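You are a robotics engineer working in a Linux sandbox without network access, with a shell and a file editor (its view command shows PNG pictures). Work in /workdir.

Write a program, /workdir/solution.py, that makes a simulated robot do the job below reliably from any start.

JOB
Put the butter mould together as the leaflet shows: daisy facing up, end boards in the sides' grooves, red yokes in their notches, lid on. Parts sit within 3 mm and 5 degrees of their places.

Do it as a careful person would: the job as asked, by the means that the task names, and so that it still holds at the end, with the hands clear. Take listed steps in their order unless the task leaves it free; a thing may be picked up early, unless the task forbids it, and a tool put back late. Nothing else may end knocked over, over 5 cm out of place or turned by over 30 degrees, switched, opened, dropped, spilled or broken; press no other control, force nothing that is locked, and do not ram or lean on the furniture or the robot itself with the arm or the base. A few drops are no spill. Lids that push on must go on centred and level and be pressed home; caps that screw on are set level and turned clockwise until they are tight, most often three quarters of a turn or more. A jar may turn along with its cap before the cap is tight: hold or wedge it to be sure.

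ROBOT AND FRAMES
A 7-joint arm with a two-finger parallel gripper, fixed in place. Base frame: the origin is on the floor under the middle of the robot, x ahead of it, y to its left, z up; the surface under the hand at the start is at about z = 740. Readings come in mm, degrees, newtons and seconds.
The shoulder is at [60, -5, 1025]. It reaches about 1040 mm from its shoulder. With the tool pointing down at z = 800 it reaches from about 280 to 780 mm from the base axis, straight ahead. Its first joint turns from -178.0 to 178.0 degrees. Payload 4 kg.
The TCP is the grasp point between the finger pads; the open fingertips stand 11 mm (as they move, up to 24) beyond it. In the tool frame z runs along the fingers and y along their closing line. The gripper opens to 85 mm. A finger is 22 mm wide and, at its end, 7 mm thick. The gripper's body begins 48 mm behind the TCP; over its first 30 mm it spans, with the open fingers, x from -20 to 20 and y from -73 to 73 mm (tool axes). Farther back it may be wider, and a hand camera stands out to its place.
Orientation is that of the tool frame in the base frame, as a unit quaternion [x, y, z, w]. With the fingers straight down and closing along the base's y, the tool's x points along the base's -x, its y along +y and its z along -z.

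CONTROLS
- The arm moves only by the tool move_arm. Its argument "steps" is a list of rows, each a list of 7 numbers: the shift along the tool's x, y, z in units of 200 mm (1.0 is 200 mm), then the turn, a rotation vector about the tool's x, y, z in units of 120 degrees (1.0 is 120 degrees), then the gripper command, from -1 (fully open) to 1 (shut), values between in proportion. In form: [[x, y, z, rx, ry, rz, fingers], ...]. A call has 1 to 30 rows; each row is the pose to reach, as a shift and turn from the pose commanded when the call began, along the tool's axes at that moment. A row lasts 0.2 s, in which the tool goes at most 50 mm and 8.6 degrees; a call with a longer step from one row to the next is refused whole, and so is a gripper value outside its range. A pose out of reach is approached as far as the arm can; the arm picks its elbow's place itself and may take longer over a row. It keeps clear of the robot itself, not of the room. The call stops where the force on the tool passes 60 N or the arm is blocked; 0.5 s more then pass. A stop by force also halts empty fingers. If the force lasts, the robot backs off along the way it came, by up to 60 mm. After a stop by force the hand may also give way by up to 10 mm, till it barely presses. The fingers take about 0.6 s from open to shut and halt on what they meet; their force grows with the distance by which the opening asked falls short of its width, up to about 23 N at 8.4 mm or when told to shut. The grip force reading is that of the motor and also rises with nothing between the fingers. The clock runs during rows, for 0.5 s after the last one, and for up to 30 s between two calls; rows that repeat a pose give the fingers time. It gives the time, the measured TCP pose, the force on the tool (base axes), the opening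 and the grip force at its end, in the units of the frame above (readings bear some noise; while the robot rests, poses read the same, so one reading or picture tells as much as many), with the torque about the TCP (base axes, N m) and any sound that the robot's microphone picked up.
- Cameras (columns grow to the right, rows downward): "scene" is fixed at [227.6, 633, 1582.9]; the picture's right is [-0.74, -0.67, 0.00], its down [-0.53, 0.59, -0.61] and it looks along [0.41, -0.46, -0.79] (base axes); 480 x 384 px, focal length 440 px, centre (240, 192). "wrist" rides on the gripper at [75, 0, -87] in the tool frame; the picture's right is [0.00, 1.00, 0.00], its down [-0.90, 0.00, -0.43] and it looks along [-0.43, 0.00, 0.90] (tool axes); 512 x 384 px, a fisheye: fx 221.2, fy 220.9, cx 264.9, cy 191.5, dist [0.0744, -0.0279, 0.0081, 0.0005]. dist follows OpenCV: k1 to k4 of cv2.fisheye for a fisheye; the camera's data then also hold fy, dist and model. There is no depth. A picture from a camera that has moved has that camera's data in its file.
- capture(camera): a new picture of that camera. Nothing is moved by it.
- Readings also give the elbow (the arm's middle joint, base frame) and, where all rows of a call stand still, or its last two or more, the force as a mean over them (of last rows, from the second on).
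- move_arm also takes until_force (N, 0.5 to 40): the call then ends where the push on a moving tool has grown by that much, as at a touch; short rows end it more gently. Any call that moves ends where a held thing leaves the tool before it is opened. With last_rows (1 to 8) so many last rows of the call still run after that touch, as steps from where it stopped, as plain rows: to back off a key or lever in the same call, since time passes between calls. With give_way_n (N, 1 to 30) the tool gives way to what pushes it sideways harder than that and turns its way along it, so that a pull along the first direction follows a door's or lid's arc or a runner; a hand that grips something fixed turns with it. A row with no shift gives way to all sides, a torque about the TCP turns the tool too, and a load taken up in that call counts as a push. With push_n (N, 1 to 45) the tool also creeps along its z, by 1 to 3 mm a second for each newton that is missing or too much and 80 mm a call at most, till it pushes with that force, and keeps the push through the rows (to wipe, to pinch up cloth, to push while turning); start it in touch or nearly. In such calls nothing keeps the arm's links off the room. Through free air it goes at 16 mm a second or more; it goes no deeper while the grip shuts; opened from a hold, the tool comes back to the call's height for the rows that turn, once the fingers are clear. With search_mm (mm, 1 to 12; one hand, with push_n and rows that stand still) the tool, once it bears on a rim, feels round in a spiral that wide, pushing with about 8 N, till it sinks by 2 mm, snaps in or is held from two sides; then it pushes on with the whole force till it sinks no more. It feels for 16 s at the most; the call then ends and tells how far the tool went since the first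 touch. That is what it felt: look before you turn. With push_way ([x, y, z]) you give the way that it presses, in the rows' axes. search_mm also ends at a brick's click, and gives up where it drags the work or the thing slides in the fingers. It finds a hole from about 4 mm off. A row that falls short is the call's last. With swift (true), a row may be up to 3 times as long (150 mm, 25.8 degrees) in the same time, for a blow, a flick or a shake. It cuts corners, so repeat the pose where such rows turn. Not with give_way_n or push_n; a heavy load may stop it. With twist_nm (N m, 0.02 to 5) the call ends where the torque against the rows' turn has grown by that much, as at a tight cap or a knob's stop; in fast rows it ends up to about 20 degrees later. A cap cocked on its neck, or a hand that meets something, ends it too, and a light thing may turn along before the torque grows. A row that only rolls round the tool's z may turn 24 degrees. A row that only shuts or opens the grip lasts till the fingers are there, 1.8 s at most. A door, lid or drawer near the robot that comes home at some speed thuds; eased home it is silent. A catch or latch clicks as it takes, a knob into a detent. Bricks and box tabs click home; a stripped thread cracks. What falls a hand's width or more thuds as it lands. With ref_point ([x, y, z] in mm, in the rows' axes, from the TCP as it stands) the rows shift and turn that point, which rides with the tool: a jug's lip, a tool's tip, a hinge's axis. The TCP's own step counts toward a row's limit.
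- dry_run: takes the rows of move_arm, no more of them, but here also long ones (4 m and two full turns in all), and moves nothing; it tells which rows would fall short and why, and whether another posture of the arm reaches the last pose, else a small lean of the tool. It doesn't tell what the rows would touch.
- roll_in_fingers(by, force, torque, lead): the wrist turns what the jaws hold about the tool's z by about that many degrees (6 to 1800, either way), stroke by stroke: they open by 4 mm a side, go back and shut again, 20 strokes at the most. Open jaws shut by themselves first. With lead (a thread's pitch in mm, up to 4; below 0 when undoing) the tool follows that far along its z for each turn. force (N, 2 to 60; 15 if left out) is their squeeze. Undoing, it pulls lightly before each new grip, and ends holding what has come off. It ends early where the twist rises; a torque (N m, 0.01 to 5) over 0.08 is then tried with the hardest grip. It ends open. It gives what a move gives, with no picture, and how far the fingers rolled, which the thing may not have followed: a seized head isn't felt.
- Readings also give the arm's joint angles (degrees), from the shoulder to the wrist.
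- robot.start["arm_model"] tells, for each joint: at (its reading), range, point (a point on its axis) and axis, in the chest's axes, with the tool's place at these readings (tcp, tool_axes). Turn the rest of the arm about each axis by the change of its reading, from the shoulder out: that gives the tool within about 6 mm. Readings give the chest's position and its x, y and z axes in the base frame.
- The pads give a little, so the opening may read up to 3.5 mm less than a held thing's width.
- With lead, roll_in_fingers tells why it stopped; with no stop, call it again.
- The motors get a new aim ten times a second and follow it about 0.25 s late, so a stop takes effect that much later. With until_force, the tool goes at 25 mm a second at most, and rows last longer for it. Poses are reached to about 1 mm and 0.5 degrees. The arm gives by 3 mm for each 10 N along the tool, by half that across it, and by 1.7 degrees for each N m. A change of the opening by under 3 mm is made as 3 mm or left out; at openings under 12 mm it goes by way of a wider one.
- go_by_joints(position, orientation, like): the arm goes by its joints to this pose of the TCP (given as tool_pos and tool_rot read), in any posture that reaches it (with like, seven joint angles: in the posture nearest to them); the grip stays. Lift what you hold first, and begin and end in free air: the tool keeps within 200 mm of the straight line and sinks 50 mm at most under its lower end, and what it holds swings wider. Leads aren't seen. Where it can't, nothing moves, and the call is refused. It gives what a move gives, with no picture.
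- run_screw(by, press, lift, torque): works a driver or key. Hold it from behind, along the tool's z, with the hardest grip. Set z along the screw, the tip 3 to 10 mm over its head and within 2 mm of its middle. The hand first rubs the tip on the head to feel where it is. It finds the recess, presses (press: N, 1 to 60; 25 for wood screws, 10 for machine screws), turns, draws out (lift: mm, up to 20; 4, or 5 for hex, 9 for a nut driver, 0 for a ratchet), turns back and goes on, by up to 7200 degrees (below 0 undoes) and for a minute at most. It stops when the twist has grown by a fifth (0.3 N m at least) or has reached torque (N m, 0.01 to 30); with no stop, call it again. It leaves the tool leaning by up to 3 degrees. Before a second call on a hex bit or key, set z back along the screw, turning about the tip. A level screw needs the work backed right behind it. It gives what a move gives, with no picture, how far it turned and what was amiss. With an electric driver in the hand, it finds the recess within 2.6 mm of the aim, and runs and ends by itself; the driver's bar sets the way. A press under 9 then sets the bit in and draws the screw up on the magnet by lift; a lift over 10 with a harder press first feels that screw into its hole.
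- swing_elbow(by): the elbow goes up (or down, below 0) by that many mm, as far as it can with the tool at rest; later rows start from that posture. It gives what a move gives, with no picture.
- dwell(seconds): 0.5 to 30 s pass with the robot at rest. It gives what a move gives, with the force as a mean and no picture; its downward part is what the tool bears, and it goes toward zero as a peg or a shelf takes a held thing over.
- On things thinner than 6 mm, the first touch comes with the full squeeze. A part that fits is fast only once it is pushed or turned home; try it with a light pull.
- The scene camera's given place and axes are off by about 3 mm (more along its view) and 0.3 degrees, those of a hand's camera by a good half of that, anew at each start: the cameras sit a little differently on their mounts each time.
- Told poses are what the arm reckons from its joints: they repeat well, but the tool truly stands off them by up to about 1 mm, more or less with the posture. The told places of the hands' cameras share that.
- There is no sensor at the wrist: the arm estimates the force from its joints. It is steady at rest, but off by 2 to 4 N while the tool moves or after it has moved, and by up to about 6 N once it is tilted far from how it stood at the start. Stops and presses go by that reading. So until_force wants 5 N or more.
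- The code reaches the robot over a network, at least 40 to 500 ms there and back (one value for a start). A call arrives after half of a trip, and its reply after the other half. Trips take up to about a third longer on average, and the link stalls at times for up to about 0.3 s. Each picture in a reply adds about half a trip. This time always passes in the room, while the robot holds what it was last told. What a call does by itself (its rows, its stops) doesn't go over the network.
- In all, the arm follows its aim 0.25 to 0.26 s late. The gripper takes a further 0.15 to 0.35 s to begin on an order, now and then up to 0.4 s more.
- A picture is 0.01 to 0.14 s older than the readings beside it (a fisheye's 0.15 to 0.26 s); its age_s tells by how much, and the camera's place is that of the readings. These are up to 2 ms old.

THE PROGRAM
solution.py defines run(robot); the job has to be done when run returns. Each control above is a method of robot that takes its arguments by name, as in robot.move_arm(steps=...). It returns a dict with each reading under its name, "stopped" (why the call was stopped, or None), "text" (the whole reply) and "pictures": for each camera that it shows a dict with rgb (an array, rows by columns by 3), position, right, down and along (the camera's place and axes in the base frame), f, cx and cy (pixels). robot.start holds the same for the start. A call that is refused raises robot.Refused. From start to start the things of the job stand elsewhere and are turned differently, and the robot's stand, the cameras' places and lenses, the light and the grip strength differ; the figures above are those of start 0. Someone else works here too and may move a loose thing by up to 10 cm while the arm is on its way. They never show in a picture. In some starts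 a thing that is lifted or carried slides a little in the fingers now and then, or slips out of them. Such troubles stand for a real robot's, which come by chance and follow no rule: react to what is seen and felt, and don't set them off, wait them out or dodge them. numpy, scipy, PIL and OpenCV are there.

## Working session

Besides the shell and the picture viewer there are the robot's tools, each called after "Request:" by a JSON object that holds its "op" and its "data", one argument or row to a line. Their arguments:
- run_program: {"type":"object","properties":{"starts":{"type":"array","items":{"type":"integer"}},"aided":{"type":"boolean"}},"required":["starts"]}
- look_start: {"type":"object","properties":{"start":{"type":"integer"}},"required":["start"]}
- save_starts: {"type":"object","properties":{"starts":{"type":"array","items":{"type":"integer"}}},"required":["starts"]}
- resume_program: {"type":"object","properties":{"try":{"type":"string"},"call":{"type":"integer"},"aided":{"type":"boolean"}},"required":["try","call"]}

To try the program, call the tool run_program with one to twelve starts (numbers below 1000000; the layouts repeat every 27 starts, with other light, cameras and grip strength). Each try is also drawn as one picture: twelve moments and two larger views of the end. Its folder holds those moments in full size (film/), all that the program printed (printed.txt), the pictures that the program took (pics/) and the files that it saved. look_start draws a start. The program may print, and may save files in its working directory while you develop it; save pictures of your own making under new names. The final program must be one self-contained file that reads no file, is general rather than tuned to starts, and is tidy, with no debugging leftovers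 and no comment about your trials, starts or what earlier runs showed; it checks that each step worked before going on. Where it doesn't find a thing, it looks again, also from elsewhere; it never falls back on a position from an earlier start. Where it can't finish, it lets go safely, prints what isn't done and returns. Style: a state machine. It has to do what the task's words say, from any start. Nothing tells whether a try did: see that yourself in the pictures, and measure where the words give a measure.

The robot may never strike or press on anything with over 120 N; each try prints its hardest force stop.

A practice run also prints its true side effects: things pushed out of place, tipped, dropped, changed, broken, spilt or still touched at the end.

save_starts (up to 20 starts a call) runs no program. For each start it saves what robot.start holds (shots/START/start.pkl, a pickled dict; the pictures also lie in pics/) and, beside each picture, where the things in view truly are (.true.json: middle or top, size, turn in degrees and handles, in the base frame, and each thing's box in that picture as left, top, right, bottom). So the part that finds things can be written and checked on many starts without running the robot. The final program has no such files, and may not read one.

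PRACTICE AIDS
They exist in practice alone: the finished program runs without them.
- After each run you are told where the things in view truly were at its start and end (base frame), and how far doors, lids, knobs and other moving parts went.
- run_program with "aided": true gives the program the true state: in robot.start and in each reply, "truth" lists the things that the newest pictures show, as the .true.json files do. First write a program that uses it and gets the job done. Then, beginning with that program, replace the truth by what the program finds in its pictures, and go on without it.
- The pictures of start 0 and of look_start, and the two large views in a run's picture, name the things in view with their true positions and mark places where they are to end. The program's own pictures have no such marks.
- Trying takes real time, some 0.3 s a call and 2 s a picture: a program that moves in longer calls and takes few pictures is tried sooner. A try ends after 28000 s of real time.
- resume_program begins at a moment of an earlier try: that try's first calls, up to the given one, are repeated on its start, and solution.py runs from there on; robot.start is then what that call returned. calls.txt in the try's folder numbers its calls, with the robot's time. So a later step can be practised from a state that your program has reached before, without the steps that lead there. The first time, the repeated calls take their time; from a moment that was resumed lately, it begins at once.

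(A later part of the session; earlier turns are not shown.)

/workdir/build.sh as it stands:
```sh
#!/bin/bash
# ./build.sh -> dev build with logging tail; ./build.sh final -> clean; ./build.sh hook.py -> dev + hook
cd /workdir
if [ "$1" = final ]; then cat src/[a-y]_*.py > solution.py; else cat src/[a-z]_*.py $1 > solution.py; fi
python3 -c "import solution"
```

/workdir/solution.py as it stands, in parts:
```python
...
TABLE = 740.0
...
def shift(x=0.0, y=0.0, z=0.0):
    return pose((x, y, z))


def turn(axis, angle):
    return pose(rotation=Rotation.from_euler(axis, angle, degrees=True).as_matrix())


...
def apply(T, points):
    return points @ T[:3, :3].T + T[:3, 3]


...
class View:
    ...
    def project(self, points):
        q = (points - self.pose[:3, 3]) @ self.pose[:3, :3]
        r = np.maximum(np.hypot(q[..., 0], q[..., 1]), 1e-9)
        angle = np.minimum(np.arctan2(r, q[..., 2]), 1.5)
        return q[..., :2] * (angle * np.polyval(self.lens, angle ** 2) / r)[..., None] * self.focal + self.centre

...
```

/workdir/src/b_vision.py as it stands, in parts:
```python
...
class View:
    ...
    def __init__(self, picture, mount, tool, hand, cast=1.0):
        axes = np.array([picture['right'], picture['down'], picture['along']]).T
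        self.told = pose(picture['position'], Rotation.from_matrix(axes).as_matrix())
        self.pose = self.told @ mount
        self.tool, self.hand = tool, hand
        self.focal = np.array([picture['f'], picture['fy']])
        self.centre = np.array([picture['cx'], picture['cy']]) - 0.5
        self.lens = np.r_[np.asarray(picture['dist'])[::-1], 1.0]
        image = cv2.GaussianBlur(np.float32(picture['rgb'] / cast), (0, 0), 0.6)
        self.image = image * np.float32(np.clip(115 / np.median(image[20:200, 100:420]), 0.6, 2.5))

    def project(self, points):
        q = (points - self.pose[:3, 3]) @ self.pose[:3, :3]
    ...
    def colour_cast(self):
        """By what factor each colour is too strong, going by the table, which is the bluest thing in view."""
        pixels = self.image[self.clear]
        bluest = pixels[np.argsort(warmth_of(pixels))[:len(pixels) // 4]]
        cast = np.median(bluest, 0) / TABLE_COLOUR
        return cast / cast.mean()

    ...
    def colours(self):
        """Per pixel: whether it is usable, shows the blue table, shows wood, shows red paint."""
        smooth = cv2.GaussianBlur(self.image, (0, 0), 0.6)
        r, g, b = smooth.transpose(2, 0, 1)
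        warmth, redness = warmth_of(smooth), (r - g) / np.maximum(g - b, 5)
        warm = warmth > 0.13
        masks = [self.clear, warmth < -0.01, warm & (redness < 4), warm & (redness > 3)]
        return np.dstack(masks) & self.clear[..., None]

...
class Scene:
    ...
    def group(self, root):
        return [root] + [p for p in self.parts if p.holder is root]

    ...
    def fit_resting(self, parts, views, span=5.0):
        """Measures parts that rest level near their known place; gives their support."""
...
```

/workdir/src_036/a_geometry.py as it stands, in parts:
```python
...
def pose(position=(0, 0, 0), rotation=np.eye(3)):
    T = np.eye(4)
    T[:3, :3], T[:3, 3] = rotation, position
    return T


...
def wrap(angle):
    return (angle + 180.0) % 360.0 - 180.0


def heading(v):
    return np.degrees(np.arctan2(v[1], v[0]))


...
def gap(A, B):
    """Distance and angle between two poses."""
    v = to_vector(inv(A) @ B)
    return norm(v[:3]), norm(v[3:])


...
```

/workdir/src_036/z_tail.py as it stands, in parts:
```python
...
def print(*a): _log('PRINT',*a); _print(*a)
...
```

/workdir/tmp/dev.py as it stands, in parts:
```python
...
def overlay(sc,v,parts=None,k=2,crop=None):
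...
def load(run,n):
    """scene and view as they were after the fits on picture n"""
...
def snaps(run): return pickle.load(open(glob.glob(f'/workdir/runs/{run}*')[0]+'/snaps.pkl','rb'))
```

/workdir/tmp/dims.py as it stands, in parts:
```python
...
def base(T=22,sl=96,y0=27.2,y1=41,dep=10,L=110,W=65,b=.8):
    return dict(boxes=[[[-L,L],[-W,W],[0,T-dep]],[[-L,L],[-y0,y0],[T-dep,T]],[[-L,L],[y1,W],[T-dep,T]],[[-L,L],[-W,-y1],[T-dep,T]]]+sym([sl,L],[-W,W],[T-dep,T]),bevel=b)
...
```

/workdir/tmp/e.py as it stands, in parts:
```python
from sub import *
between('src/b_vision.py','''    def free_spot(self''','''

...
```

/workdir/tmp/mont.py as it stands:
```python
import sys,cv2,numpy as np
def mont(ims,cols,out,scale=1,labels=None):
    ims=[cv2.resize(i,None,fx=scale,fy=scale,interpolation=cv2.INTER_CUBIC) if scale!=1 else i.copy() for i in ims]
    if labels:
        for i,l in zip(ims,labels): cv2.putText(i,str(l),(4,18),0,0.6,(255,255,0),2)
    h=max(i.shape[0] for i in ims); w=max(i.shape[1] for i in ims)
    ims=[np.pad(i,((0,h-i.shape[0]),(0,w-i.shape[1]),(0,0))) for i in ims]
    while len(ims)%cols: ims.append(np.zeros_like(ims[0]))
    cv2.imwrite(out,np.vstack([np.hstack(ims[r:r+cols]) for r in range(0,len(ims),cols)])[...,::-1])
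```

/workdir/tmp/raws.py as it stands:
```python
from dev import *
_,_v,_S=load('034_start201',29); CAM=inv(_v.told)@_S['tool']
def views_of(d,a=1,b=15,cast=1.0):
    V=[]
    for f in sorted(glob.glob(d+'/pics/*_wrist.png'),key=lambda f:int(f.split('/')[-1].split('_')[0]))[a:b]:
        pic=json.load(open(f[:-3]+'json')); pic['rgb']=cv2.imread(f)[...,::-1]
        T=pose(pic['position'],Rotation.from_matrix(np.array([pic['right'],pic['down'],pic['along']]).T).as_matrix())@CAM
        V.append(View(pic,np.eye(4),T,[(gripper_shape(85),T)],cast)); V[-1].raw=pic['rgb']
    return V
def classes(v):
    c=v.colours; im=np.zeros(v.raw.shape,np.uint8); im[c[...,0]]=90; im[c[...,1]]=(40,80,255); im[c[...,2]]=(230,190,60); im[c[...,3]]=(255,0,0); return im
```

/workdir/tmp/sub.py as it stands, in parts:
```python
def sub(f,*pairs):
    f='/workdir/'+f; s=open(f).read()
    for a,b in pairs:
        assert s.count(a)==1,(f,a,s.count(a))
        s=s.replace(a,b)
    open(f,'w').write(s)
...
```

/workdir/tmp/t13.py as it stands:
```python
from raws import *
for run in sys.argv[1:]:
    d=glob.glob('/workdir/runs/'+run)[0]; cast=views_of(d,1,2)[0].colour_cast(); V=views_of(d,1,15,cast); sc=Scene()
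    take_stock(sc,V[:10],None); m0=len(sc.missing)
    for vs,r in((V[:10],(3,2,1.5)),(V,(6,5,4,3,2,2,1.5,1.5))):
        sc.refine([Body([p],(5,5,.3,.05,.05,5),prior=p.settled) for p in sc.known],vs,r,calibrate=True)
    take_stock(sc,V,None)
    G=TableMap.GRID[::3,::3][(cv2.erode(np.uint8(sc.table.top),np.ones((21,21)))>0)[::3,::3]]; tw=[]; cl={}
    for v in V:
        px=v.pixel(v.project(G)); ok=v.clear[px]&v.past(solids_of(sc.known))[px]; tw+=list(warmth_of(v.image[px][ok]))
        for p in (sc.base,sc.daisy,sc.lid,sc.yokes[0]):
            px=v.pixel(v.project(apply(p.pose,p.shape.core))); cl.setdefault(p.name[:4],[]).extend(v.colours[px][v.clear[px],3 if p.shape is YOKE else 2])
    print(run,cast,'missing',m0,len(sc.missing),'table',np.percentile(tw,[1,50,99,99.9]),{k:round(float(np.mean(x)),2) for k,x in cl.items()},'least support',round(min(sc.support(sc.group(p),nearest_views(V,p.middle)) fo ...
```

```bash
cd /workdir && for s in 2066 2009 2018; do echo $s $(grep "rest base" runs/043_start$s/log.txt | awk '{print $5}' | tr '\n' ' '); done; grep -E "^(16[6-9]|17[0-9]|19[4-9]) +(sight|held|SINK)" runs/043_start2066/log.txt | tr -s ' ' | cut -c1-110; cd tmp && python3 - <<'E'
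from raws import *
d='/workdir/runs/043_start2018'; V=views_of(d,1,16,views_of(d,1,2)[0].colour_cast()); v=V[3]
sc,w,S=load('043_start2066',199)
a=overlay(sc,w,k=2,crop=(100,292,140,396)); b=cv2.resize(S['pic']['rgb'][100:292,140:396],None,fx=2,fy=2,interpolation=cv2.INTER_CUBIC)
cv2.imwrite('o.png',np.vstack([np.hstack([v.raw,classes(v)])[:280],np.hstack([b,a])])[...,::-1])
E
```

```text
2066 0.0 0.7 0.27 0.11 0.24 0.96 0.96 0.99 0.87 0.9 0.97 0.95 0.72 0.84 0.8 0.84 0.86 0.86 0.87 0.69 0.69 0.69 0.69 0.62 0.67 0.72 0.63 0.61 0.64 0.5 0.64 0.6 0.58 0.55 0.27 0.67 0.67 0.15 0.23 0.34 0.62 0.62 0.68 0.73 0.78 0.79 0.78 0.77 0.74 0.8 0.77 0.78 0.79 0.57 0.68 0.73
2009 0.0 0.76 0.98 1.0 1.0 0.98 0.89 0.88 0.9 0.87 0.83 0.92 0.79 0.82 0.8 0.8 0.82 0.84 0.81 0.89 0.75 0.79 0.84 0.81 0.78 0.75 0.75 0.81 0.85 0.89 0.88 0.89 0.74 0.83 0.84
2018 0.0 0.92 1.0 1.0 0.9 0.87 0.99 1.0 0.98 1.0 0.95 0.99 0.96 0.91 0.94 0.85 0.89 0.86 0.89 0.87 0.89 0.87 0.88 0.9 0.93 0.9 0.91 0.94 0.92 0.9 0.9 0.94 0.93 0.93 0.92 0.89 0.96 0.95 0.91 0.95 0.92 0.81 0.81 0.9
167 held True [-0.1 -0.2 -0.1 -0. -0.1 -0.1] ERR [ 0.8 -0.6 -0.1] tilt 1 est 0.1
167 sight True [ -0.7 -12.9 10. 0.1 -0.1 -0.2]
169 SINK 2.5 False [ 0.4 0.5 5.2 0.2 -0.4 -0.2] F [-1.6, 1.1, 6.9]
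171 held True [ 0. -0.3 0.2 -0.1 -0.8 -0.1] ERR [ 0.4 -0.1 -0.7] tilt 1 est 0.8
171 sight True [ 0.6 0.1 9.1 0.1 -0.8 -0. ]
173 SINK 2.5 False [ 1.2 0. 4.9 0.2 -0.4 -0. ] F [-3.3, 1.3, 5.0]
175 held True [ 0. -0.2 0.1 -0.1 -0.9 -0.1] ERR [ 1.1 -0.3 -1.1] tilt 1 est 0.2
175 sight True [ 1.1 -0.2 9.6 0.1 -0.2 0. ]
177 SINK 2.5 False [-0.5 0.5 5.3 0.2 -0.5 0. ] F [-0.4, 0.8, 6.0]
179 held True [-0. -0.2 0.1 -0.1 -0.9 -0.1] ERR [ 0.6 -0.1 -1.1] tilt 1 est 0.2
179 sight True [-0.2 0.3 9.6 0.2 -0.1 -0.2]
195 held True [ 0. -0.2 0. -0.2 -1. -0.1] ERR [ 0.8 -0.5 -0.5] tilt 1 est 0.2
195 sight True [ 1.3 -0.3 9.6 -0.1 -0.1 0.5]
197 SINK 2.5 False [-0.7 -1. 5.5 -0.1 0.2 0. ] F [-0.8, -2.7, 7.5]
199 held True [ 0. -0.8 -0. -0.2 -1. -0. ] ERR [ 0.5 -0.5 -0.4] tilt 1 est 0.3
```

View /workdir/tmp/o.png

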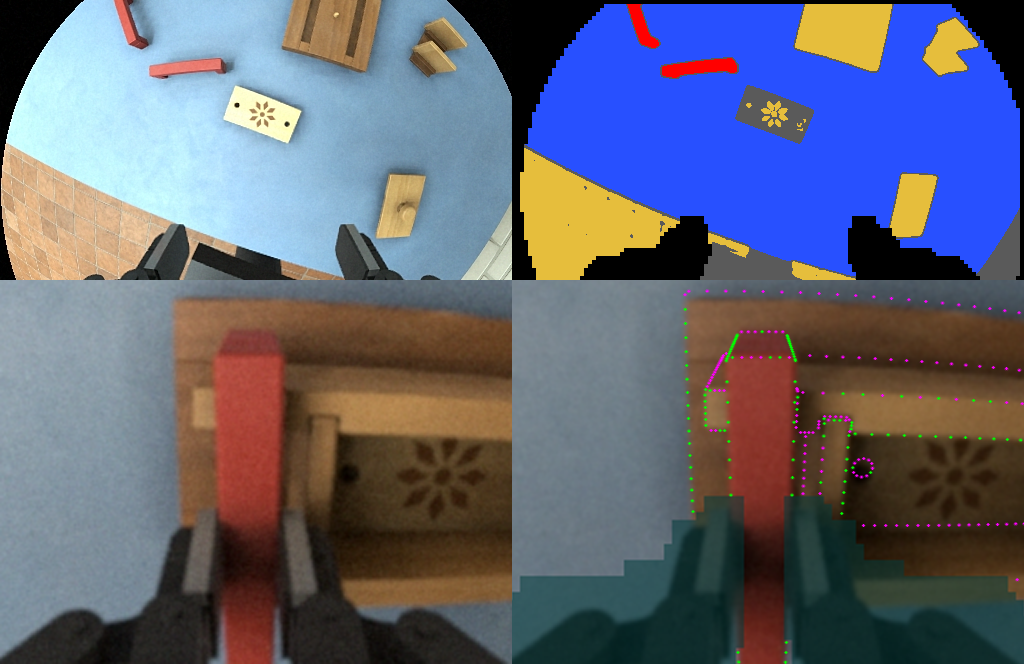

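```bash
cd /workdir/tmp && python3 - <<'E'
from sub import *
sub('src/b_vision.py',
("""0.6, 2.5))
""","""0.6, 2.5))
        self.washed_out = picture['rgb'][..., 0] > 220
"""),
("warm = warmth > 0.13","warm = warmth > np.where(self.washed_out, 0.02, 0.13)"))
E
cat > t14.py <<'E'
from raws import *
import copy
for run in sys.argv[1:]:
    A=snaps(run); ks=sorted(A); ns=[n for n in ks if A[n]['state'] in('insert','align','release')][8:]
    for name,flt in (('now',lambda f:cv2.GaussianBlur(f,(0,0),.6)),('us1',lambda f:2*cv2.GaussianBlur(f,(0,0),.7)-cv2.GaussianBlur(f,(0,0),1.4)),('us2',lambda f:3*cv2.GaussianBlur(f,(0,0),.8)-2*cv2.GaussianBlur(f,(0,0),1.4))):
        out={1.5:[],4:[]}
        for n in ns:
            sc,v,S=load(run,n); P=A[ks[ks.index(n)-1]]['poses']; f=np.float32(S['pic']['rgb']); v.image=flt(f)*np.float32(v.image.mean()/f.mean())
            for span in out:
                g=sc.group(sc.base)
                for p in g:
                    T=P[sc.parts.index(p)]
                    if gap(T,p.pose)[0]<5: p.pose=T
                s=sc.fit_resting(g,[v],span); out[span].append((s,*sc.base.pose[:2,3],heading(sc.base.pose[:3,0])))
        for span,o in out.items():
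            o=np.array(o); print(run,name,span,'support min/10/50',np.percentile(o[:,0],[0,10,50]),'jump mean',np.abs(np.diff(o[:,1:],axis=0)).mean(0),'max',np.abs(np.diff(o[:,1:],axis=0)).max(0),flush=True)
E
sed -i 's/V=views_of(d,1,15,cast)/V=views_of(d,2,16,cast) if run>"040" else views_of(d,1,15,cast)/' t13.py
(python3 t13.py 043_start2018 043_start2031 043_start2066 > a.txt & python3 t14.py 043_start2066 043_start2009 > b.txt; wait; cat a.txt b.txt)
```

```text
043_start2018 [0.92 1.03 1.04] missing 0 0 table [-0.1  -0.09 -0.03 -0.01] {'base': 0.98, 'dais': 0.96, 'lid': 0.99, 'yoke': 0.98} least support 0.79
043_start2031 [1.04 1.01 0.94] missing 0 0 table [-0.1  -0.09 -0.06  0.06] {'base': 0.99, 'dais': 0.99, 'lid': 0.99, 'yoke': 0.97} least support 0.71
043_start2066 [1.03 1.01 0.96] missing 0 0 table [-0.1  -0.09 -0.07 -0.02] {'base': 0.98, 'dais': 0.98, 'lid': 0.99, 'yoke': 0.98} least support 0.62
043_start2066 now 1.5 support min/10/50 [0.31 0.58 0.7 ] jump mean [0.26 0.25 0.1 ] max [1.57 1.35 1.02]
043_start2066 now 4 support min/10/50 [0.3  0.59 0.7 ] jump mean [0.29 0.33 0.06] max [2.16 2.85 0.28]
043_start2066 us1 1.5 support min/10/50 [0.35 0.65 0.75] jump mean [0.24 0.25 0.09] max [1.35 1.31 0.77]
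043_start2066 us1 4 support min/10/50 [0.34 0.65 0.75] jump mean [0.28 0.33 0.06] max [2.15 2.8  0.36]
043_start2066 us2 1.5 support min/10/50 [0.39 0.69 0.77] jump mean [0.23 0.24 0.09] max [1.34 1.27 0.79]
043_start2066 us2 4 support min/10/50 [0.35 0.69 0.77] jump mean [0.29 0.33 0.07] max [2.13 2.77 0.39]
043_start2009 now 1.5 support min/10/50 [0.73 0.76 0.82] jump mean [0.18 0.29 0.06] max [0.49 0.97 0.15]
043_start2009 now 4 support min/10/50 [0.74 0.76 0.81] jump mean [0.19 0.31 0.05] max [0.61 1.01 0.15]
043_start2009 us1 1.5 support min/10/50 [0.8  0.82 0.86] jump mean [0.17 0.31 0.05] max [0.46 0.98 0.16]
043_start2009 us1 4 support min/10/50 [0.8  0.82 0.86] jump mean [0.17 0.32 0.05] max [0.49 1.02 0.15]
043_start2009 us2 1.5 support min/10/50 [0.82 0.83 0.87] jump mean [0.17 0.31 0.05] max [0.47 0.99 0.16]
043_start2009 us2 4 support min/10/50 [0.82 0.83 0.87] jump mean [0.17 0.31 0.05] max [0.53 1.03 0.15]
```

```bash
cd /workdir/tmp && cat > t15.py <<'E'
from dev import *
np.set_printoptions(precision=1)
A=snaps(sys.argv[1])
for n in sorted(A):
    if int(sys.argv[2])<=n<=int(sys.argv[3]) and A[n]['state'] in('insert','align','release'):
        P=A[n]['poses']; B=P[0]; t=[t for t in A[n]['truth'] if 'base' in t['name']]
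        print(n,(B[:3,3]-t[0]['centre'])@B[:3,:2] if t else '',*[np.r_[(inv(B)@P[i])[:3,3],wrap(2*heading((inv(B)@P[i])[:3,0]))/2] for i in (2,3)],*[(inv(B)@P[i])[:3,3] for i in (7,8)])
E
python3 t15.py 043_start2066 120 200 | tr -s ' '
```

```text
125 [0.2 0.8] [-0.4 34. 16.3 0.1] [ 0.6 -34.2 16.1 -0. ] [-58.5 -0.6 76.3] [58.7 -0.2 23.8]
128 [0.1 1. ] [-0.5 34. 16.3 0.1] [ 0.6 -34.2 16.1 -0. ] [-57.6 -0.4 80. ] [58.8 -0.2 23.8]
131 [0.2 1.1] [-0.5 33.9 16.3 0.1] [ 0.7 -34.2 16.2 -0.1] [-58.5 -0.4 72.5] [59. -0.1 23.8]
139 [-0.2 1.1] [-0.6 33.9 16.3 0.1] [ 0.7 -34.2 16.2 -0.1] [-57.8 0.1 24. ] [59.1 -0.1 23.8]
148 [-0. 0.9] [-0.7 33.9 16.3 0.2] [ 0.8 -34.2 16.2 -0.1] [-57.7 0.1 24. ] [59. -0.1 23.8]
151 [0.3 0.7] [-0.8 33.9 16.3 0.2] [ 1. -34.1 16.2 -0.1] [-57.7 0.1 24. ] [59.1 -0.1 23.8]
159 [0.3 0.9] [-0.7 33.9 16.4 0.2] [ 0.9 -34.1 16.2 -0.2] [-57.7 0.1 24. ] [59.1 -0.1 23.8]
167 [-0.2 0.9] [-0.7 33.8 16.3 0.2] [ 1.1 -34. 16.2 -0.2] [-57.7 0. 24. ] [59.1 -0.1 23.8]
171 [0.1 0.7] [-0.7 33.9 16.4 0.2] [ 1.1 -34. 16.2 -0.3] [-57.6 -0. 24. ] [59. -0.1 23.8]
175 [0.1 0.6] [-0.7 33.9 16.4 0.2] [ 1.1 -34.1 16.3 -0.3] [-57.6 -0.1 24. ] [59.1 -0.1 23.8]
179 [0.1 1.1] [-0.7 33.9 16.4 0.1] [ 1.3 -33.6 16.2 -0.1] [-57.6 -0. 24. ] [59.1 -0.2 23.8]
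183 [-0. 0.7] [-0.7 33.9 16.4 0.1] [ 1.2 -33.6 16.2 -0.2] [-57.6 -0.1 24. ] [59.1 -0.1 23.8]
187 [0.4 1.1] [-0.7 33.9 16.4 0.1] [ 1.2 -33.4 16.2 -0.1] [-57.6 -0. 24. ] [59.1 -0.1 23.8]
191 [0.1 1.1] [-0.6 34. 16.5 0.1] [ 1.2 -33.3 16.2 -0.2] [-57.6 -0. 24. ] [59.1 -0. 23.8]
195 [0. 0.9] [-0.6 34. 16.5 0.2] [ 1.1 -33.9 16.2 -0.4] [-57.6 -0. 24. ] [59. 0.1 23.8]
199 [0. 4.2] [-0.6 34. 16.5 0.2] [ 1.1 -33.9 16.2 -0.4] [-57.6 -0. 24. ] [59. 0.1 23.8]
```

```bash
cd /workdir && ./build.sh final && awk 'length>120' solution.py | wc -l && grep -c -E "truth|HOOK|pickle" solution.py; cp solution.py final_044.py && rm -rf src_044 && cp -r src src_044 && md5sum solution.py
```

```text
0
0
cdeee579a329fbf2404328638def3079  solution.py
```

Request:
{"op": "run_program", "data": {
  "starts": [3000,3001,3002,3003,3004,3005]
}}

```text
start 3000: the program ran to its end; ended at 476 s after 229 calls; force stops 0; side effects: none; picture: runs/044_start3000/film.png
truly, at the start (base frame, mm): mould base middle [535.0, 98.0, 756.0], turned -92.0 degrees; daisy plate middle [726.0, 225.0, 747.0], turned -37.0 degrees; grooved side middle [625.0, 515.0, 776.0], turned -107.0 degrees; end board middle [681.0, -41.0, 771.0], turned -65.0 degrees; locking yoke middle [557.0, 321.0, 761.0], turned -15.0 degrees; grooved side middle [682.0, 497.0, 776.0], turned -107.0 degrees; end board middle [730.0, -18.0, 771.0], turned -65.0 degrees; locking yoke middle [440.0, 395.0, 761.0], turned 167.0 degrees; mould lid middle [645.0, -178.0, 764.0], turned 102.0 degrees; narrow drying stand middle [705.0, -30.0, 748.0], turned -65.0 degrees
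truly, at the end (base frame, mm): mould base middle [535.0, 98.0, 756.0], turned -92.0 degrees; grooved side middle [569.0, 96.0, 786.0], turned 88.0 degrees; end board middle [537.0, 156.0, 789.0], turned -3.0 degrees; locking yoke middle [533.0, 20.0, 805.0], turned -4.0 degrees; grooved side middle [501.0, 100.0, 786.0], turned -92.0 degrees; end board middle [533.0, 40.0, 789.0], turned -3.0 degrees; locking yoke middle [538.0, 176.0, 805.0], turned 177.0 degrees; mould lid middle [535.0, 98.0, 828.0], turned 88.0 degrees; narrow drying stand middle [705.0, -30.0, 748.0], turned -65.0 degrees
The butter mould is assembled.

start 3001: the program ran to its end; ended at 483 s after 236 calls; force stops 0; side effects: none; picture: runs/044_start3001/film.png
truly, at the start (base frame, mm): mould base middle [551.0, 179.0, 756.0], turned 8.0 degrees; daisy plate middle [444.0, 10.0, 747.0], turned 2.0 degrees; grooved side middle [644.0, 478.0, 776.0], turned -99.0 degrees; end board middle [628.0, 32.0, 771.0], turned -109.0 degrees; locking yoke middle [548.0, 392.0, 761.0], turned 140.0 degrees; grooved side middle [703.0, 469.0, 776.0], turned -99.0 degrees; end board middle [680.0, 14.0, 771.0], turned -109.0 degrees; locking yoke middle [512.0, 307.0, 761.0], turned 19.0 degrees; mould lid middle [655.0, -277.0, 764.0], turned 85.0 degrees; narrow drying stand middle [654.0, 23.0, 748.0], turned -109.0 degrees
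truly, at the end (base frame, mm): mould base middle [552.0, 179.0, 756.0], turned 8.0 degrees; grooved side middle [557.0, 146.0, 786.0], turned 8.0 degrees; locking yoke middle [476.0, 169.0, 805.0], turned 98.0 degrees; grooved side middle [548.0, 213.0, 786.0], turned -172.0 degrees; locking yoke middle [630.0, 191.0, 805.0], turned 98.0 degrees; mould lid middle [553.0, 180.0, 828.0], turned -172.0 degrees; narrow drying stand middle [654.0, 23.0, 748.0], turned -109.0 degrees
The butter mould is assembled.

start 3002: the program ran to its end; ended at 447 s after 257 calls; force stops 0; side effects: none; picture: runs/044_start3002/film.png
truly, at the start (base frame, mm): mould base middle [572.0, 192.0, 756.0], turned 180.0 degrees; daisy plate middle [625.0, -8.0, 747.0], turned 62.0 degrees; grooved side middle [648.0, 417.0, 776.0], turned -91.0 degrees; end board middle [715.0, 32.0, 771.0], turned -95.0 degrees; locking yoke middle [384.0, 330.0, 761.0], turned 96.0 degrees; grooved side middle [708.0, 417.0, 776.0], turned -91.0 degrees; end board middle [770.0, 27.0, 771.0], turned -95.0 degrees; locking yoke middle [473.0, 317.0, 761.0], turned -134.0 degrees; mould lid middle [700.0, -166.0, 764.0], turned 119.0 degrees; wide drying stand middle [678.0, 417.0, 748.0], turned -91.0 degrees
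truly, at the end (base frame, mm): mould base middle [572.0, 192.0, 756.0], turned 180.0 degrees; grooved side middle [573.0, 159.0, 786.0], turned 0.0 degrees; locking yoke middle [495.0, 194.0, 805.0], turned 90.0 degrees; grooved side middle [573.0, 227.0, 786.0], turned 180.0 degrees; locking yoke middle [652.0, 192.0, 805.0], turned 90.0 degrees; mould lid middle [572.0, 192.0, 828.0], turned 180.0 degrees; narrow drying stand middle [743.0, 30.0, 748.0], turned -95.0 degrees
pick: the daisy plate is not where it was
The butter mould is assembled.

start 3003: the program ran to its end; ended at 441 s after 244 calls; force stops 0; side effects: none; picture: runs/044_start3003/film.png
truly, at the start (base frame, mm): mould base middle [615.0, 23.0, 756.0], turned -116.0 degrees; daisy plate middle [393.0, -132.0, 747.0], turned 142.0 degrees; grooved side middle [700.0, 315.0, 776.0], turned -99.0 degrees; end board middle [604.0, -159.0, 771.0], turned -118.0 degrees; locking yoke middle [436.0, 272.0, 761.0], turned 169.0 degrees; grooved side middle [759.0, 306.0, 776.0], turned -99.0 degrees; end board middle [653.0, -185.0, 771.0], turned -118.0 degrees; locking yoke middle [479.0, 134.0, 761.0], turned 69.0 degrees; mould lid middle [675.0, -334.0, 764.0], turned 101.0 degrees
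truly, at the end (base frame, mm): mould base middle [615.0, 23.0, 756.0], turned -116.0 degrees; grooved side middle [646.0, 9.0, 786.0], turned 64.0 degrees; locking yoke middle [649.0, 93.0, 805.0], turned 155.0 degrees; grooved side middle [584.0, 38.0, 786.0], turned -116.0 degrees; end board middle [591.0, -29.0, 789.0], turned 154.0 degrees; locking yoke middle [581.0, -47.0, 805.0], turned -25.0 degrees; mould lid middle [616.0, 24.0, 828.0], turned -116.0 degrees; narrow drying stand middle [629.0, -172.0, 748.0], turned -118.0 degrees
The butter mould is assembled.

start 3004: the program ran to its end; ended at 493 s after 274 calls; force stops 0; side effects: none; picture: runs/044_start3004/film.png
truly, at the start (base frame, mm): mould base middle [577.0, 205.0, 756.0], turned -76.0 degrees; daisy plate middle [430.0, -96.0, 747.0], turned -93.0 degrees; grooved side middle [636.0, 487.0, 776.0], turned -81.0 degrees; end board middle [629.0, 17.0, 771.0], turned -83.0 degrees; locking yoke middle [393.0, 245.0, 761.0], turned -138.0 degrees; grooved side middle [695.0, 496.0, 776.0], turned -81.0 degrees; end board middle [683.0, 24.0, 771.0], turned -83.0 degrees; locking yoke middle [472.0, 453.0, 761.0], turned -88.0 degrees; mould lid middle [695.0, -172.0, 764.0], turned 143.0 degrees; narrow drying stand middle [656.0, 20.0, 748.0], turned -83.0 degrees
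truly, at the end (base frame, mm): mould base middle [577.0, 205.0, 756.0], turned -76.0 degrees; grooved side middle [545.0, 196.0, 786.0], turned -76.0 degrees; end board middle [593.0, 150.0, 789.0], turned 15.0 degrees; locking yoke middle [559.0, 280.0, 805.0], turned -165.0 degrees; grooved side middle [610.0, 214.0, 786.0], turned 105.0 degrees; end board middle [564.0, 261.0, 789.0], turned -165.0 degrees; locking yoke middle [597.0, 130.0, 805.0], turned -165.0 degrees; mould lid middle [578.0, 205.0, 828.0], turned -75.0 degrees; narrow drying stand middle [656.0, 20.0, 748.0], turned -83.0 degrees
The butter mould is assembled.

start 3005: the program ran to its end; ended at 426 s after 236 calls; force stops 0; side effects: none; picture: runs/044_start3005/film.png
truly, at the start (base frame, mm): mould base middle [526.0, -24.0, 756.0], turned -88.0 degrees; daisy plate middle [585.0, -210.0, 747.0], turned 113.0 degrees; grooved side middle [732.0, 182.0, 776.0], turned -88.0 degrees; end board middle [716.0, -193.0, 771.0], turned -61.0 degrees; locking yoke middle [461.0, 133.0, 761.0], turned -12.0 degrees; grooved side middle [792.0, 184.0, 776.0], turned -88.0 degrees; end board middle [764.0, -166.0, 771.0], turned -61.0 degrees; locking yoke middle [583.0, 172.0, 761.0], turned 95.0 degrees; mould lid middle [753.0, -30.0, 764.0], turned 113.0 degrees
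truly, at the end (base frame, mm): mould base middle [526.0, -24.0, 756.0], turned -88.0 degrees; grooved side middle [493.0, -25.0, 786.0], turned -88.0 degrees; end board middle [526.0, 34.0, 789.0], turned 2.0 degrees; locking yoke middle [530.0, -102.0, 805.0], turned 2.0 degrees; grooved side middle [561.0, -23.0, 786.0], turned 92.0 degrees; locking yoke middle [524.0, 54.0, 805.0], turned 3.0 degrees; mould lid middle [527.0, -24.0, 828.0], turned -88.0 degrees; narrow drying stand middle [740.0, -179.0, 748.0], turned -61.0 degrees; wide drying stand middle [761.0, 183.0, 748.0], turned -88.0 degrees
The butter mould is assembled.
```

Request:
{"op": "run_program", "data": {
  "starts": [3006,3007,3008,3009,3010,3011]
}}

```text
start 3006: the program ran to its end; ended at 478 s after 268 calls; force stops 0; side effects: none; picture: runs/045_start3006/film.png
truly, at the start (base frame, mm): mould base middle [716.0, 131.0, 756.0], turned 101.0 degrees; daisy plate middle [548.0, 132.0, 747.0], turned -130.0 degrees; grooved side middle [570.0, 424.0, 776.0], turned -71.0 degrees; end board middle [581.0, -60.0, 771.0], turned -124.0 degrees; locking yoke middle [420.0, 212.0, 761.0], turned 53.0 degrees; grooved side middle [626.0, 443.0, 776.0], turned -71.0 degrees; end board middle [627.0, -90.0, 771.0], turned -124.0 degrees; locking yoke middle [452.0, 398.0, 761.0], turned -96.0 degrees; mould lid middle [662.0, -237.0, 764.0], turned 149.0 degrees; narrow drying stand middle [604.0, -75.0, 748.0], turned -124.0 degrees
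truly, at the end (base frame, mm): mould base middle [716.0, 131.0, 756.0], turned 101.0 degrees; grooved side middle [750.0, 137.0, 786.0], turned 102.0 degrees; end board middle [705.0, 188.0, 789.0], turned -169.0 degrees; locking yoke middle [701.0, 208.0, 805.0], turned 11.0 degrees; grooved side middle [683.0, 125.0, 786.0], turned -79.0 degrees; end board middle [728.0, 74.0, 789.0], turned -169.0 degrees; locking yoke middle [732.0, 55.0, 805.0], turned -169.0 degrees; mould lid middle [717.0, 132.0, 828.0], turned -78.0 degrees; narrow drying stand middle [604.0, -75.0, 748.0], turned -124.0 degrees
carry: the lid has slipped out of the fingers
The butter mould is assembled.

start 3007: the program ran to its end; ended at 478 s after 272 calls; force stops 0; side effects: none; picture: runs/045_start3007/film.png
truly, at the start (base frame, mm): mould base middle [698.0, 221.0, 756.0], turned 112.0 degrees; daisy plate middle [669.0, -175.0, 747.0], turned -165.0 degrees; grooved side middle [587.0, 465.0, 776.0], turned -106.0 degrees; end board middle [733.0, -2.0, 771.0], turned -73.0 degrees; locking yoke middle [354.0, 459.0, 761.0], turned 127.0 degrees; grooved side middle [645.0, 449.0, 776.0], turned -106.0 degrees; end board middle [786.0, 14.0, 771.0], turned -73.0 degrees; locking yoke middle [464.0, 326.0, 761.0], turned 141.0 degrees; mould lid middle [509.0, 32.0, 764.0], turned 156.0 degrees; narrow drying stand middle [760.0, 6.0, 748.0], turned -73.0 degrees
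truly, at the end (base frame, mm): mould base middle [698.0, 221.0, 756.0], turned 112.0 degrees; grooved side middle [666.0, 208.0, 786.0], turned -68.0 degrees; end board middle [677.0, 275.0, 789.0], turned -158.0 degrees; locking yoke middle [669.0, 293.0, 805.0], turned 22.0 degrees; grooved side middle [730.0, 234.0, 786.0], turned 112.0 degrees; end board middle [720.0, 167.0, 790.0], turned 22.0 degrees; locking yoke middle [728.0, 149.0, 805.0], turned -158.0 degrees; mould lid middle [699.0, 220.0, 828.0], turned -68.0 degrees; narrow drying stand middle [760.0, 6.0, 748.0], turned -73.0 degrees
carry: the lid has slipped out of the fingers
The butter mould is assembled.

start 3008: the program ran to its end; ended at 406 s after 237 calls; force stops 0; side effects: none; picture: runs/045_start3008/film.png
truly, at the start (base frame, mm): mould base middle [693.0, 102.0, 756.0], turned 164.0 degrees; daisy plate middle [510.0, -54.0, 747.0], turned 72.0 degrees; grooved side middle [629.0, 340.0, 776.0], turned -83.0 degrees; end board middle [745.0, -64.0, 771.0], turned -71.0 degrees; locking yoke middle [496.0, 76.0, 761.0], turned -172.0 degrees; grooved side middle [689.0, 347.0, 776.0], turned -83.0 degrees; end board middle [797.0, -46.0, 771.0], turned -71.0 degrees; locking yoke middle [442.0, 156.0, 761.0], turned -47.0 degrees; mould lid middle [589.0, -251.0, 764.0], turned -175.0 degrees
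truly, at the end (base frame, mm): mould base middle [693.0, 102.0, 756.0], turned 164.0 degrees; grooved side middle [684.0, 70.0, 786.0], turned -16.0 degrees; end board middle [638.0, 119.0, 789.0], turned -106.0 degrees; locking yoke middle [619.0, 124.0, 805.0], turned -106.0 degrees; grooved side middle [703.0, 135.0, 786.0], turned 164.0 degrees; locking yoke middle [769.0, 82.0, 805.0], turned 74.0 degrees; mould lid middle [694.0, 102.0, 828.0], turned 164.0 degrees; narrow drying stand middle [771.0, -55.0, 748.0], turned -71.0 degrees
The butter mould is assembled.

start 3009: the program ran to its end; ended at 452 s after 255 calls; force stops 0; side effects: none; picture: runs/045_start3009/film.png
truly, at the start (base frame, mm): mould base middle [612.0, 132.0, 756.0], turned 154.0 degrees; daisy plate middle [466.0, -86.0, 747.0], turned -97.0 degrees; grooved side middle [705.0, 448.0, 776.0], turned -109.0 degrees; end board middle [637.0, -18.0, 771.0], turned -123.0 degrees; locking yoke middle [555.0, 459.0, 761.0], turned -74.0 degrees; grooved side middle [762.0, 428.0, 776.0], turned -109.0 degrees; end board middle [683.0, -48.0, 771.0], turned -123.0 degrees; locking yoke middle [565.0, 266.0, 761.0], turned 176.0 degrees; mould lid middle [727.0, -266.0, 764.0], turned 109.0 degrees; narrow drying stand middle [660.0, -33.0, 748.0], turned -123.0 degrees
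truly, at the end (base frame, mm): mould base middle [612.0, 132.0, 756.0], turned 154.0 degrees; grooved side middle [597.0, 102.0, 786.0], turned -26.0 degrees; locking yoke middle [543.0, 167.0, 805.0], turned -116.0 degrees; grooved side middle [627.0, 163.0, 786.0], turned 154.0 degrees; locking yoke middle [682.0, 98.0, 805.0], turned -116.0 degrees; mould lid middle [613.0, 133.0, 828.0], turned 154.0 degrees; narrow drying stand middle [660.0, -33.0, 748.0], turned -123.0 degrees
pick: the lid is not where it was
The butter mould is assembled.

start 3010: the program ran to its end; ended at 448 s after 231 calls; force stops 0; side effects: none; picture: runs/045_start3010/film.png
truly, at the start (base frame, mm): mould base middle [681.0, 253.0, 756.0], turned -176.0 degrees; daisy plate middle [461.0, 279.0, 747.0], turned -80.0 degrees; grooved side middle [700.0, 507.0, 776.0], turned -95.0 degrees; end board middle [721.0, 1.0, 771.0], turned -77.0 degrees; locking yoke middle [452.0, 467.0, 761.0], turned -121.0 degrees; grooved side middle [760.0, 501.0, 776.0], turned -95.0 degrees; end board middle [775.0, 13.0, 771.0], turned -77.0 degrees; locking yoke middle [532.0, 381.0, 761.0], turned 92.0 degrees; mould lid middle [535.0, -19.0, 764.0], turned 112.0 degrees
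truly, at the end (base frame, mm): mould base middle [681.0, 253.0, 756.0], turned -176.0 degrees; grooved side middle [684.0, 220.0, 786.0], turned 4.0 degrees; end board middle [625.0, 250.0, 789.0], turned 94.0 degrees; locking yoke middle [605.0, 248.0, 805.0], turned 94.0 degrees; grooved side middle [680.0, 287.0, 786.0], turned -176.0 degrees; locking yoke middle [760.0, 258.0, 805.0], turned 94.0 degrees; mould lid middle [682.0, 253.0, 828.0], turned -176.0 degrees; narrow drying stand middle [748.0, 7.0, 748.0], turned -77.0 degrees
The butter mould is assembled.

start 3011: the program ran to its end; ended at 392 s after 235 calls; force stops 0; side effects: none; picture: runs/045_start3011/film.png
truly, at the start (base frame, mm): mould base middle [606.0, 59.0, 756.0], turned -34.0 degrees; daisy plate middle [514.0, -223.0, 747.0], turned 152.0 degrees; grooved side middle [720.0, 400.0, 776.0], turned -99.0 degrees; end board middle [684.0, -138.0, 771.0], turned -99.0 degrees; locking yoke middle [511.0, 298.0, 761.0], turned -84.0 degrees; grooved side middle [780.0, 391.0, 776.0], turned -99.0 degrees; end board middle [739.0, -147.0, 771.0], turned -99.0 degrees; locking yoke middle [685.0, 225.0, 761.0], turned -168.0 degrees; mould lid middle [704.0, -258.0, 764.0], turned -157.0 degrees
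truly, at the end (base frame, mm): mould base middle [606.0, 59.0, 756.0], turned -34.0 degrees; grooved side middle [588.0, 31.0, 786.0], turned -34.0 degrees; locking yoke middle [672.0, 16.0, 805.0], turned -124.0 degrees; grooved side middle [625.0, 88.0, 786.0], turned 146.0 degrees; locking yoke middle [542.0, 103.0, 805.0], turned -123.0 degrees; mould lid middle [607.0, 60.0, 828.0], turned 146.0 degrees; narrow drying stand middle [711.0, -143.0, 748.0], turned -99.0 degrees
The butter mould is assembled.
```

```bash
cd /workdir && cd tmp && python3 - <<'E'
from raws import *
B=[(535,98,-92),(552,179,8),(572,192,180),(615,23,-116),(577,205,-76),(526,-24,-88),(716,131,101),(698,221,112),(693,102,164),(612,132,154),(681,253,-176),(606,59,-34)]
ims=[]
for i,(x,y,a) in enumerate(B):
    T=shift(x,y,TABLE)@turn('z',a); V=views_of(glob.glob(f'/workdir/runs/04*_start{3000+i}')[0],16,999)
    v=[v for v in V for p in [(inv(T)@v.tool)[:3,3]] if abs(abs(p[0])-78)<12 and abs(p[1])<25 and p[2]<135][-1]
    u,r=v.project(apply(T,np.array([0,0,50.]))); im=cv2.resize(cv2.getRectSubPix(np.ascontiguousarray(v.raw),(280,180),(float(u),float(r))),(300,193))
    ims.append(cv2.putText(im,str(3000+i),(4,16),0,.55,(255,255,0),2))
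cv2.imwrite('o.png',np.vstack([np.hstack(ims[k:k+4]) for k in (0,4,8)])[...,::-1])
E
md5sum /workdir/solution.py /workdir/runs/045_start3011/solution.py
```

```text
cdeee579a329fbf2404328638def3079  /workdir/solution.py
cdeee579a329fbf2404328638def3079  /workdir/runs/045_start3011/solution.py
```

View /workdir/tmp/o.png

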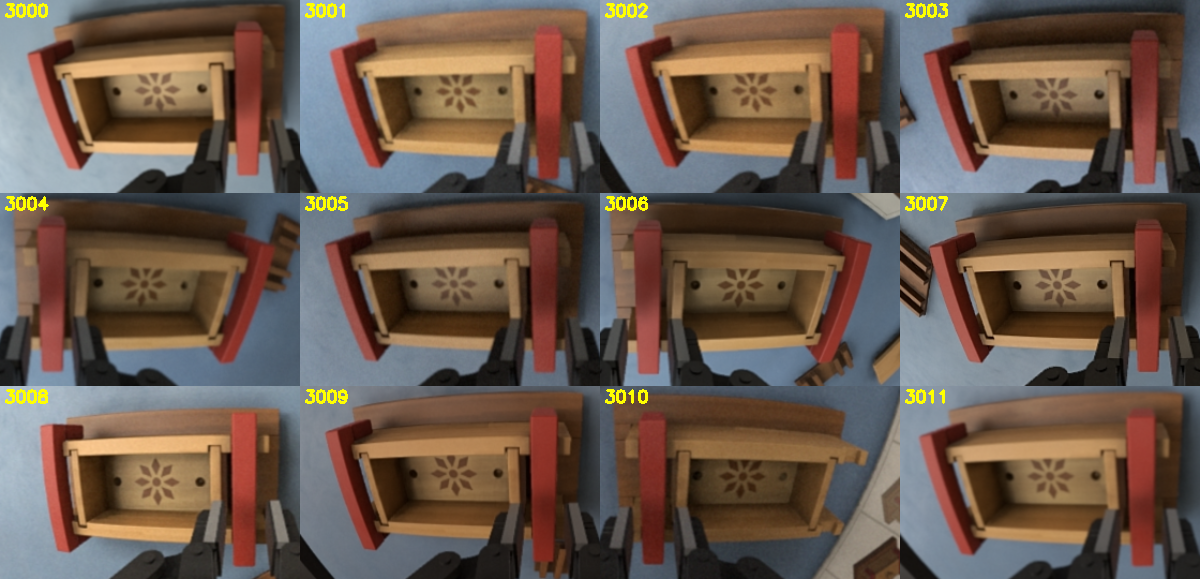

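View /workdir/runs/045_start3007/film.png

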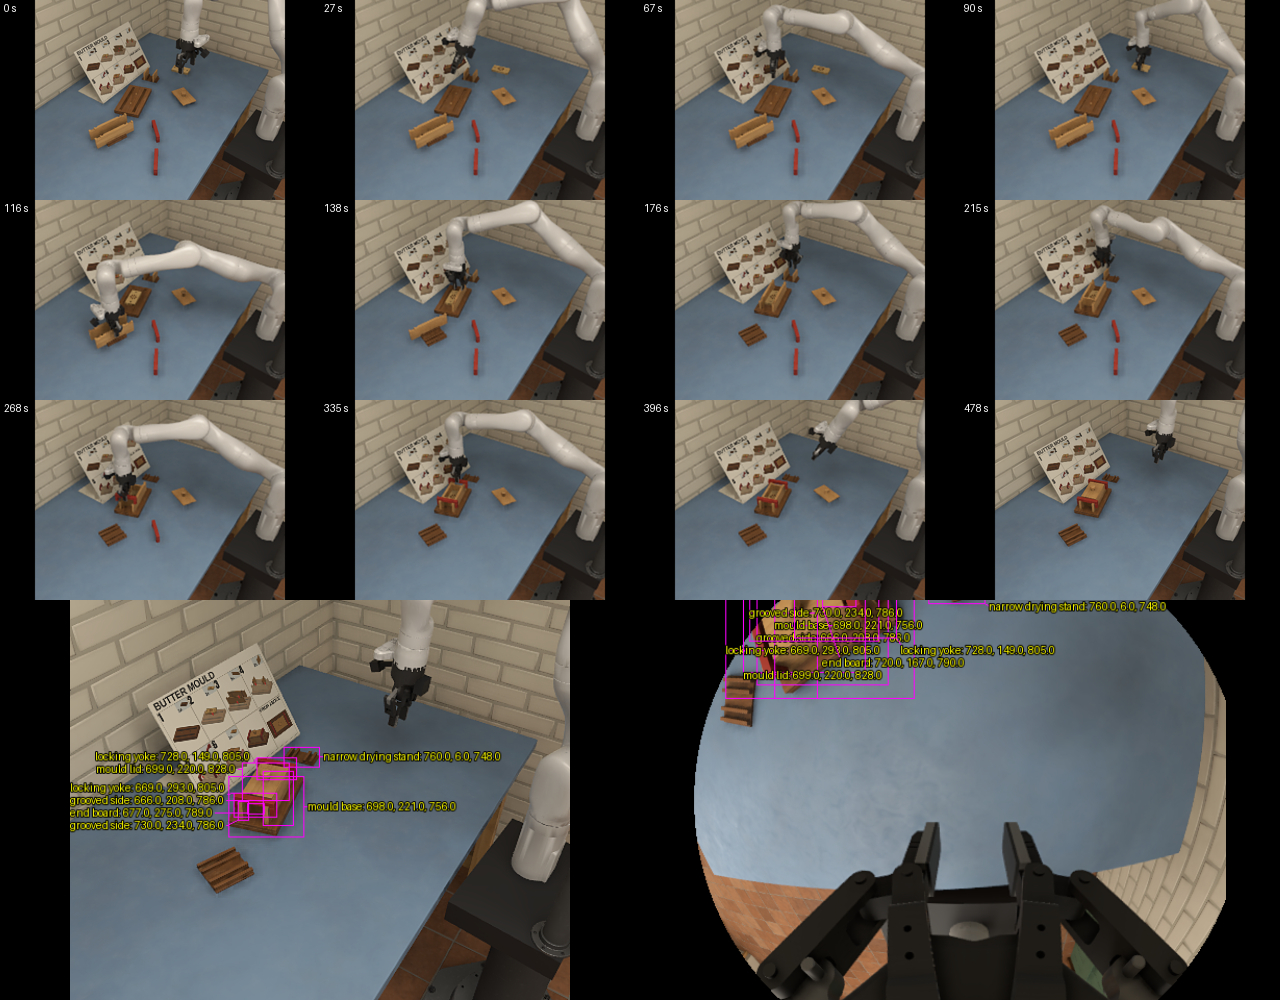

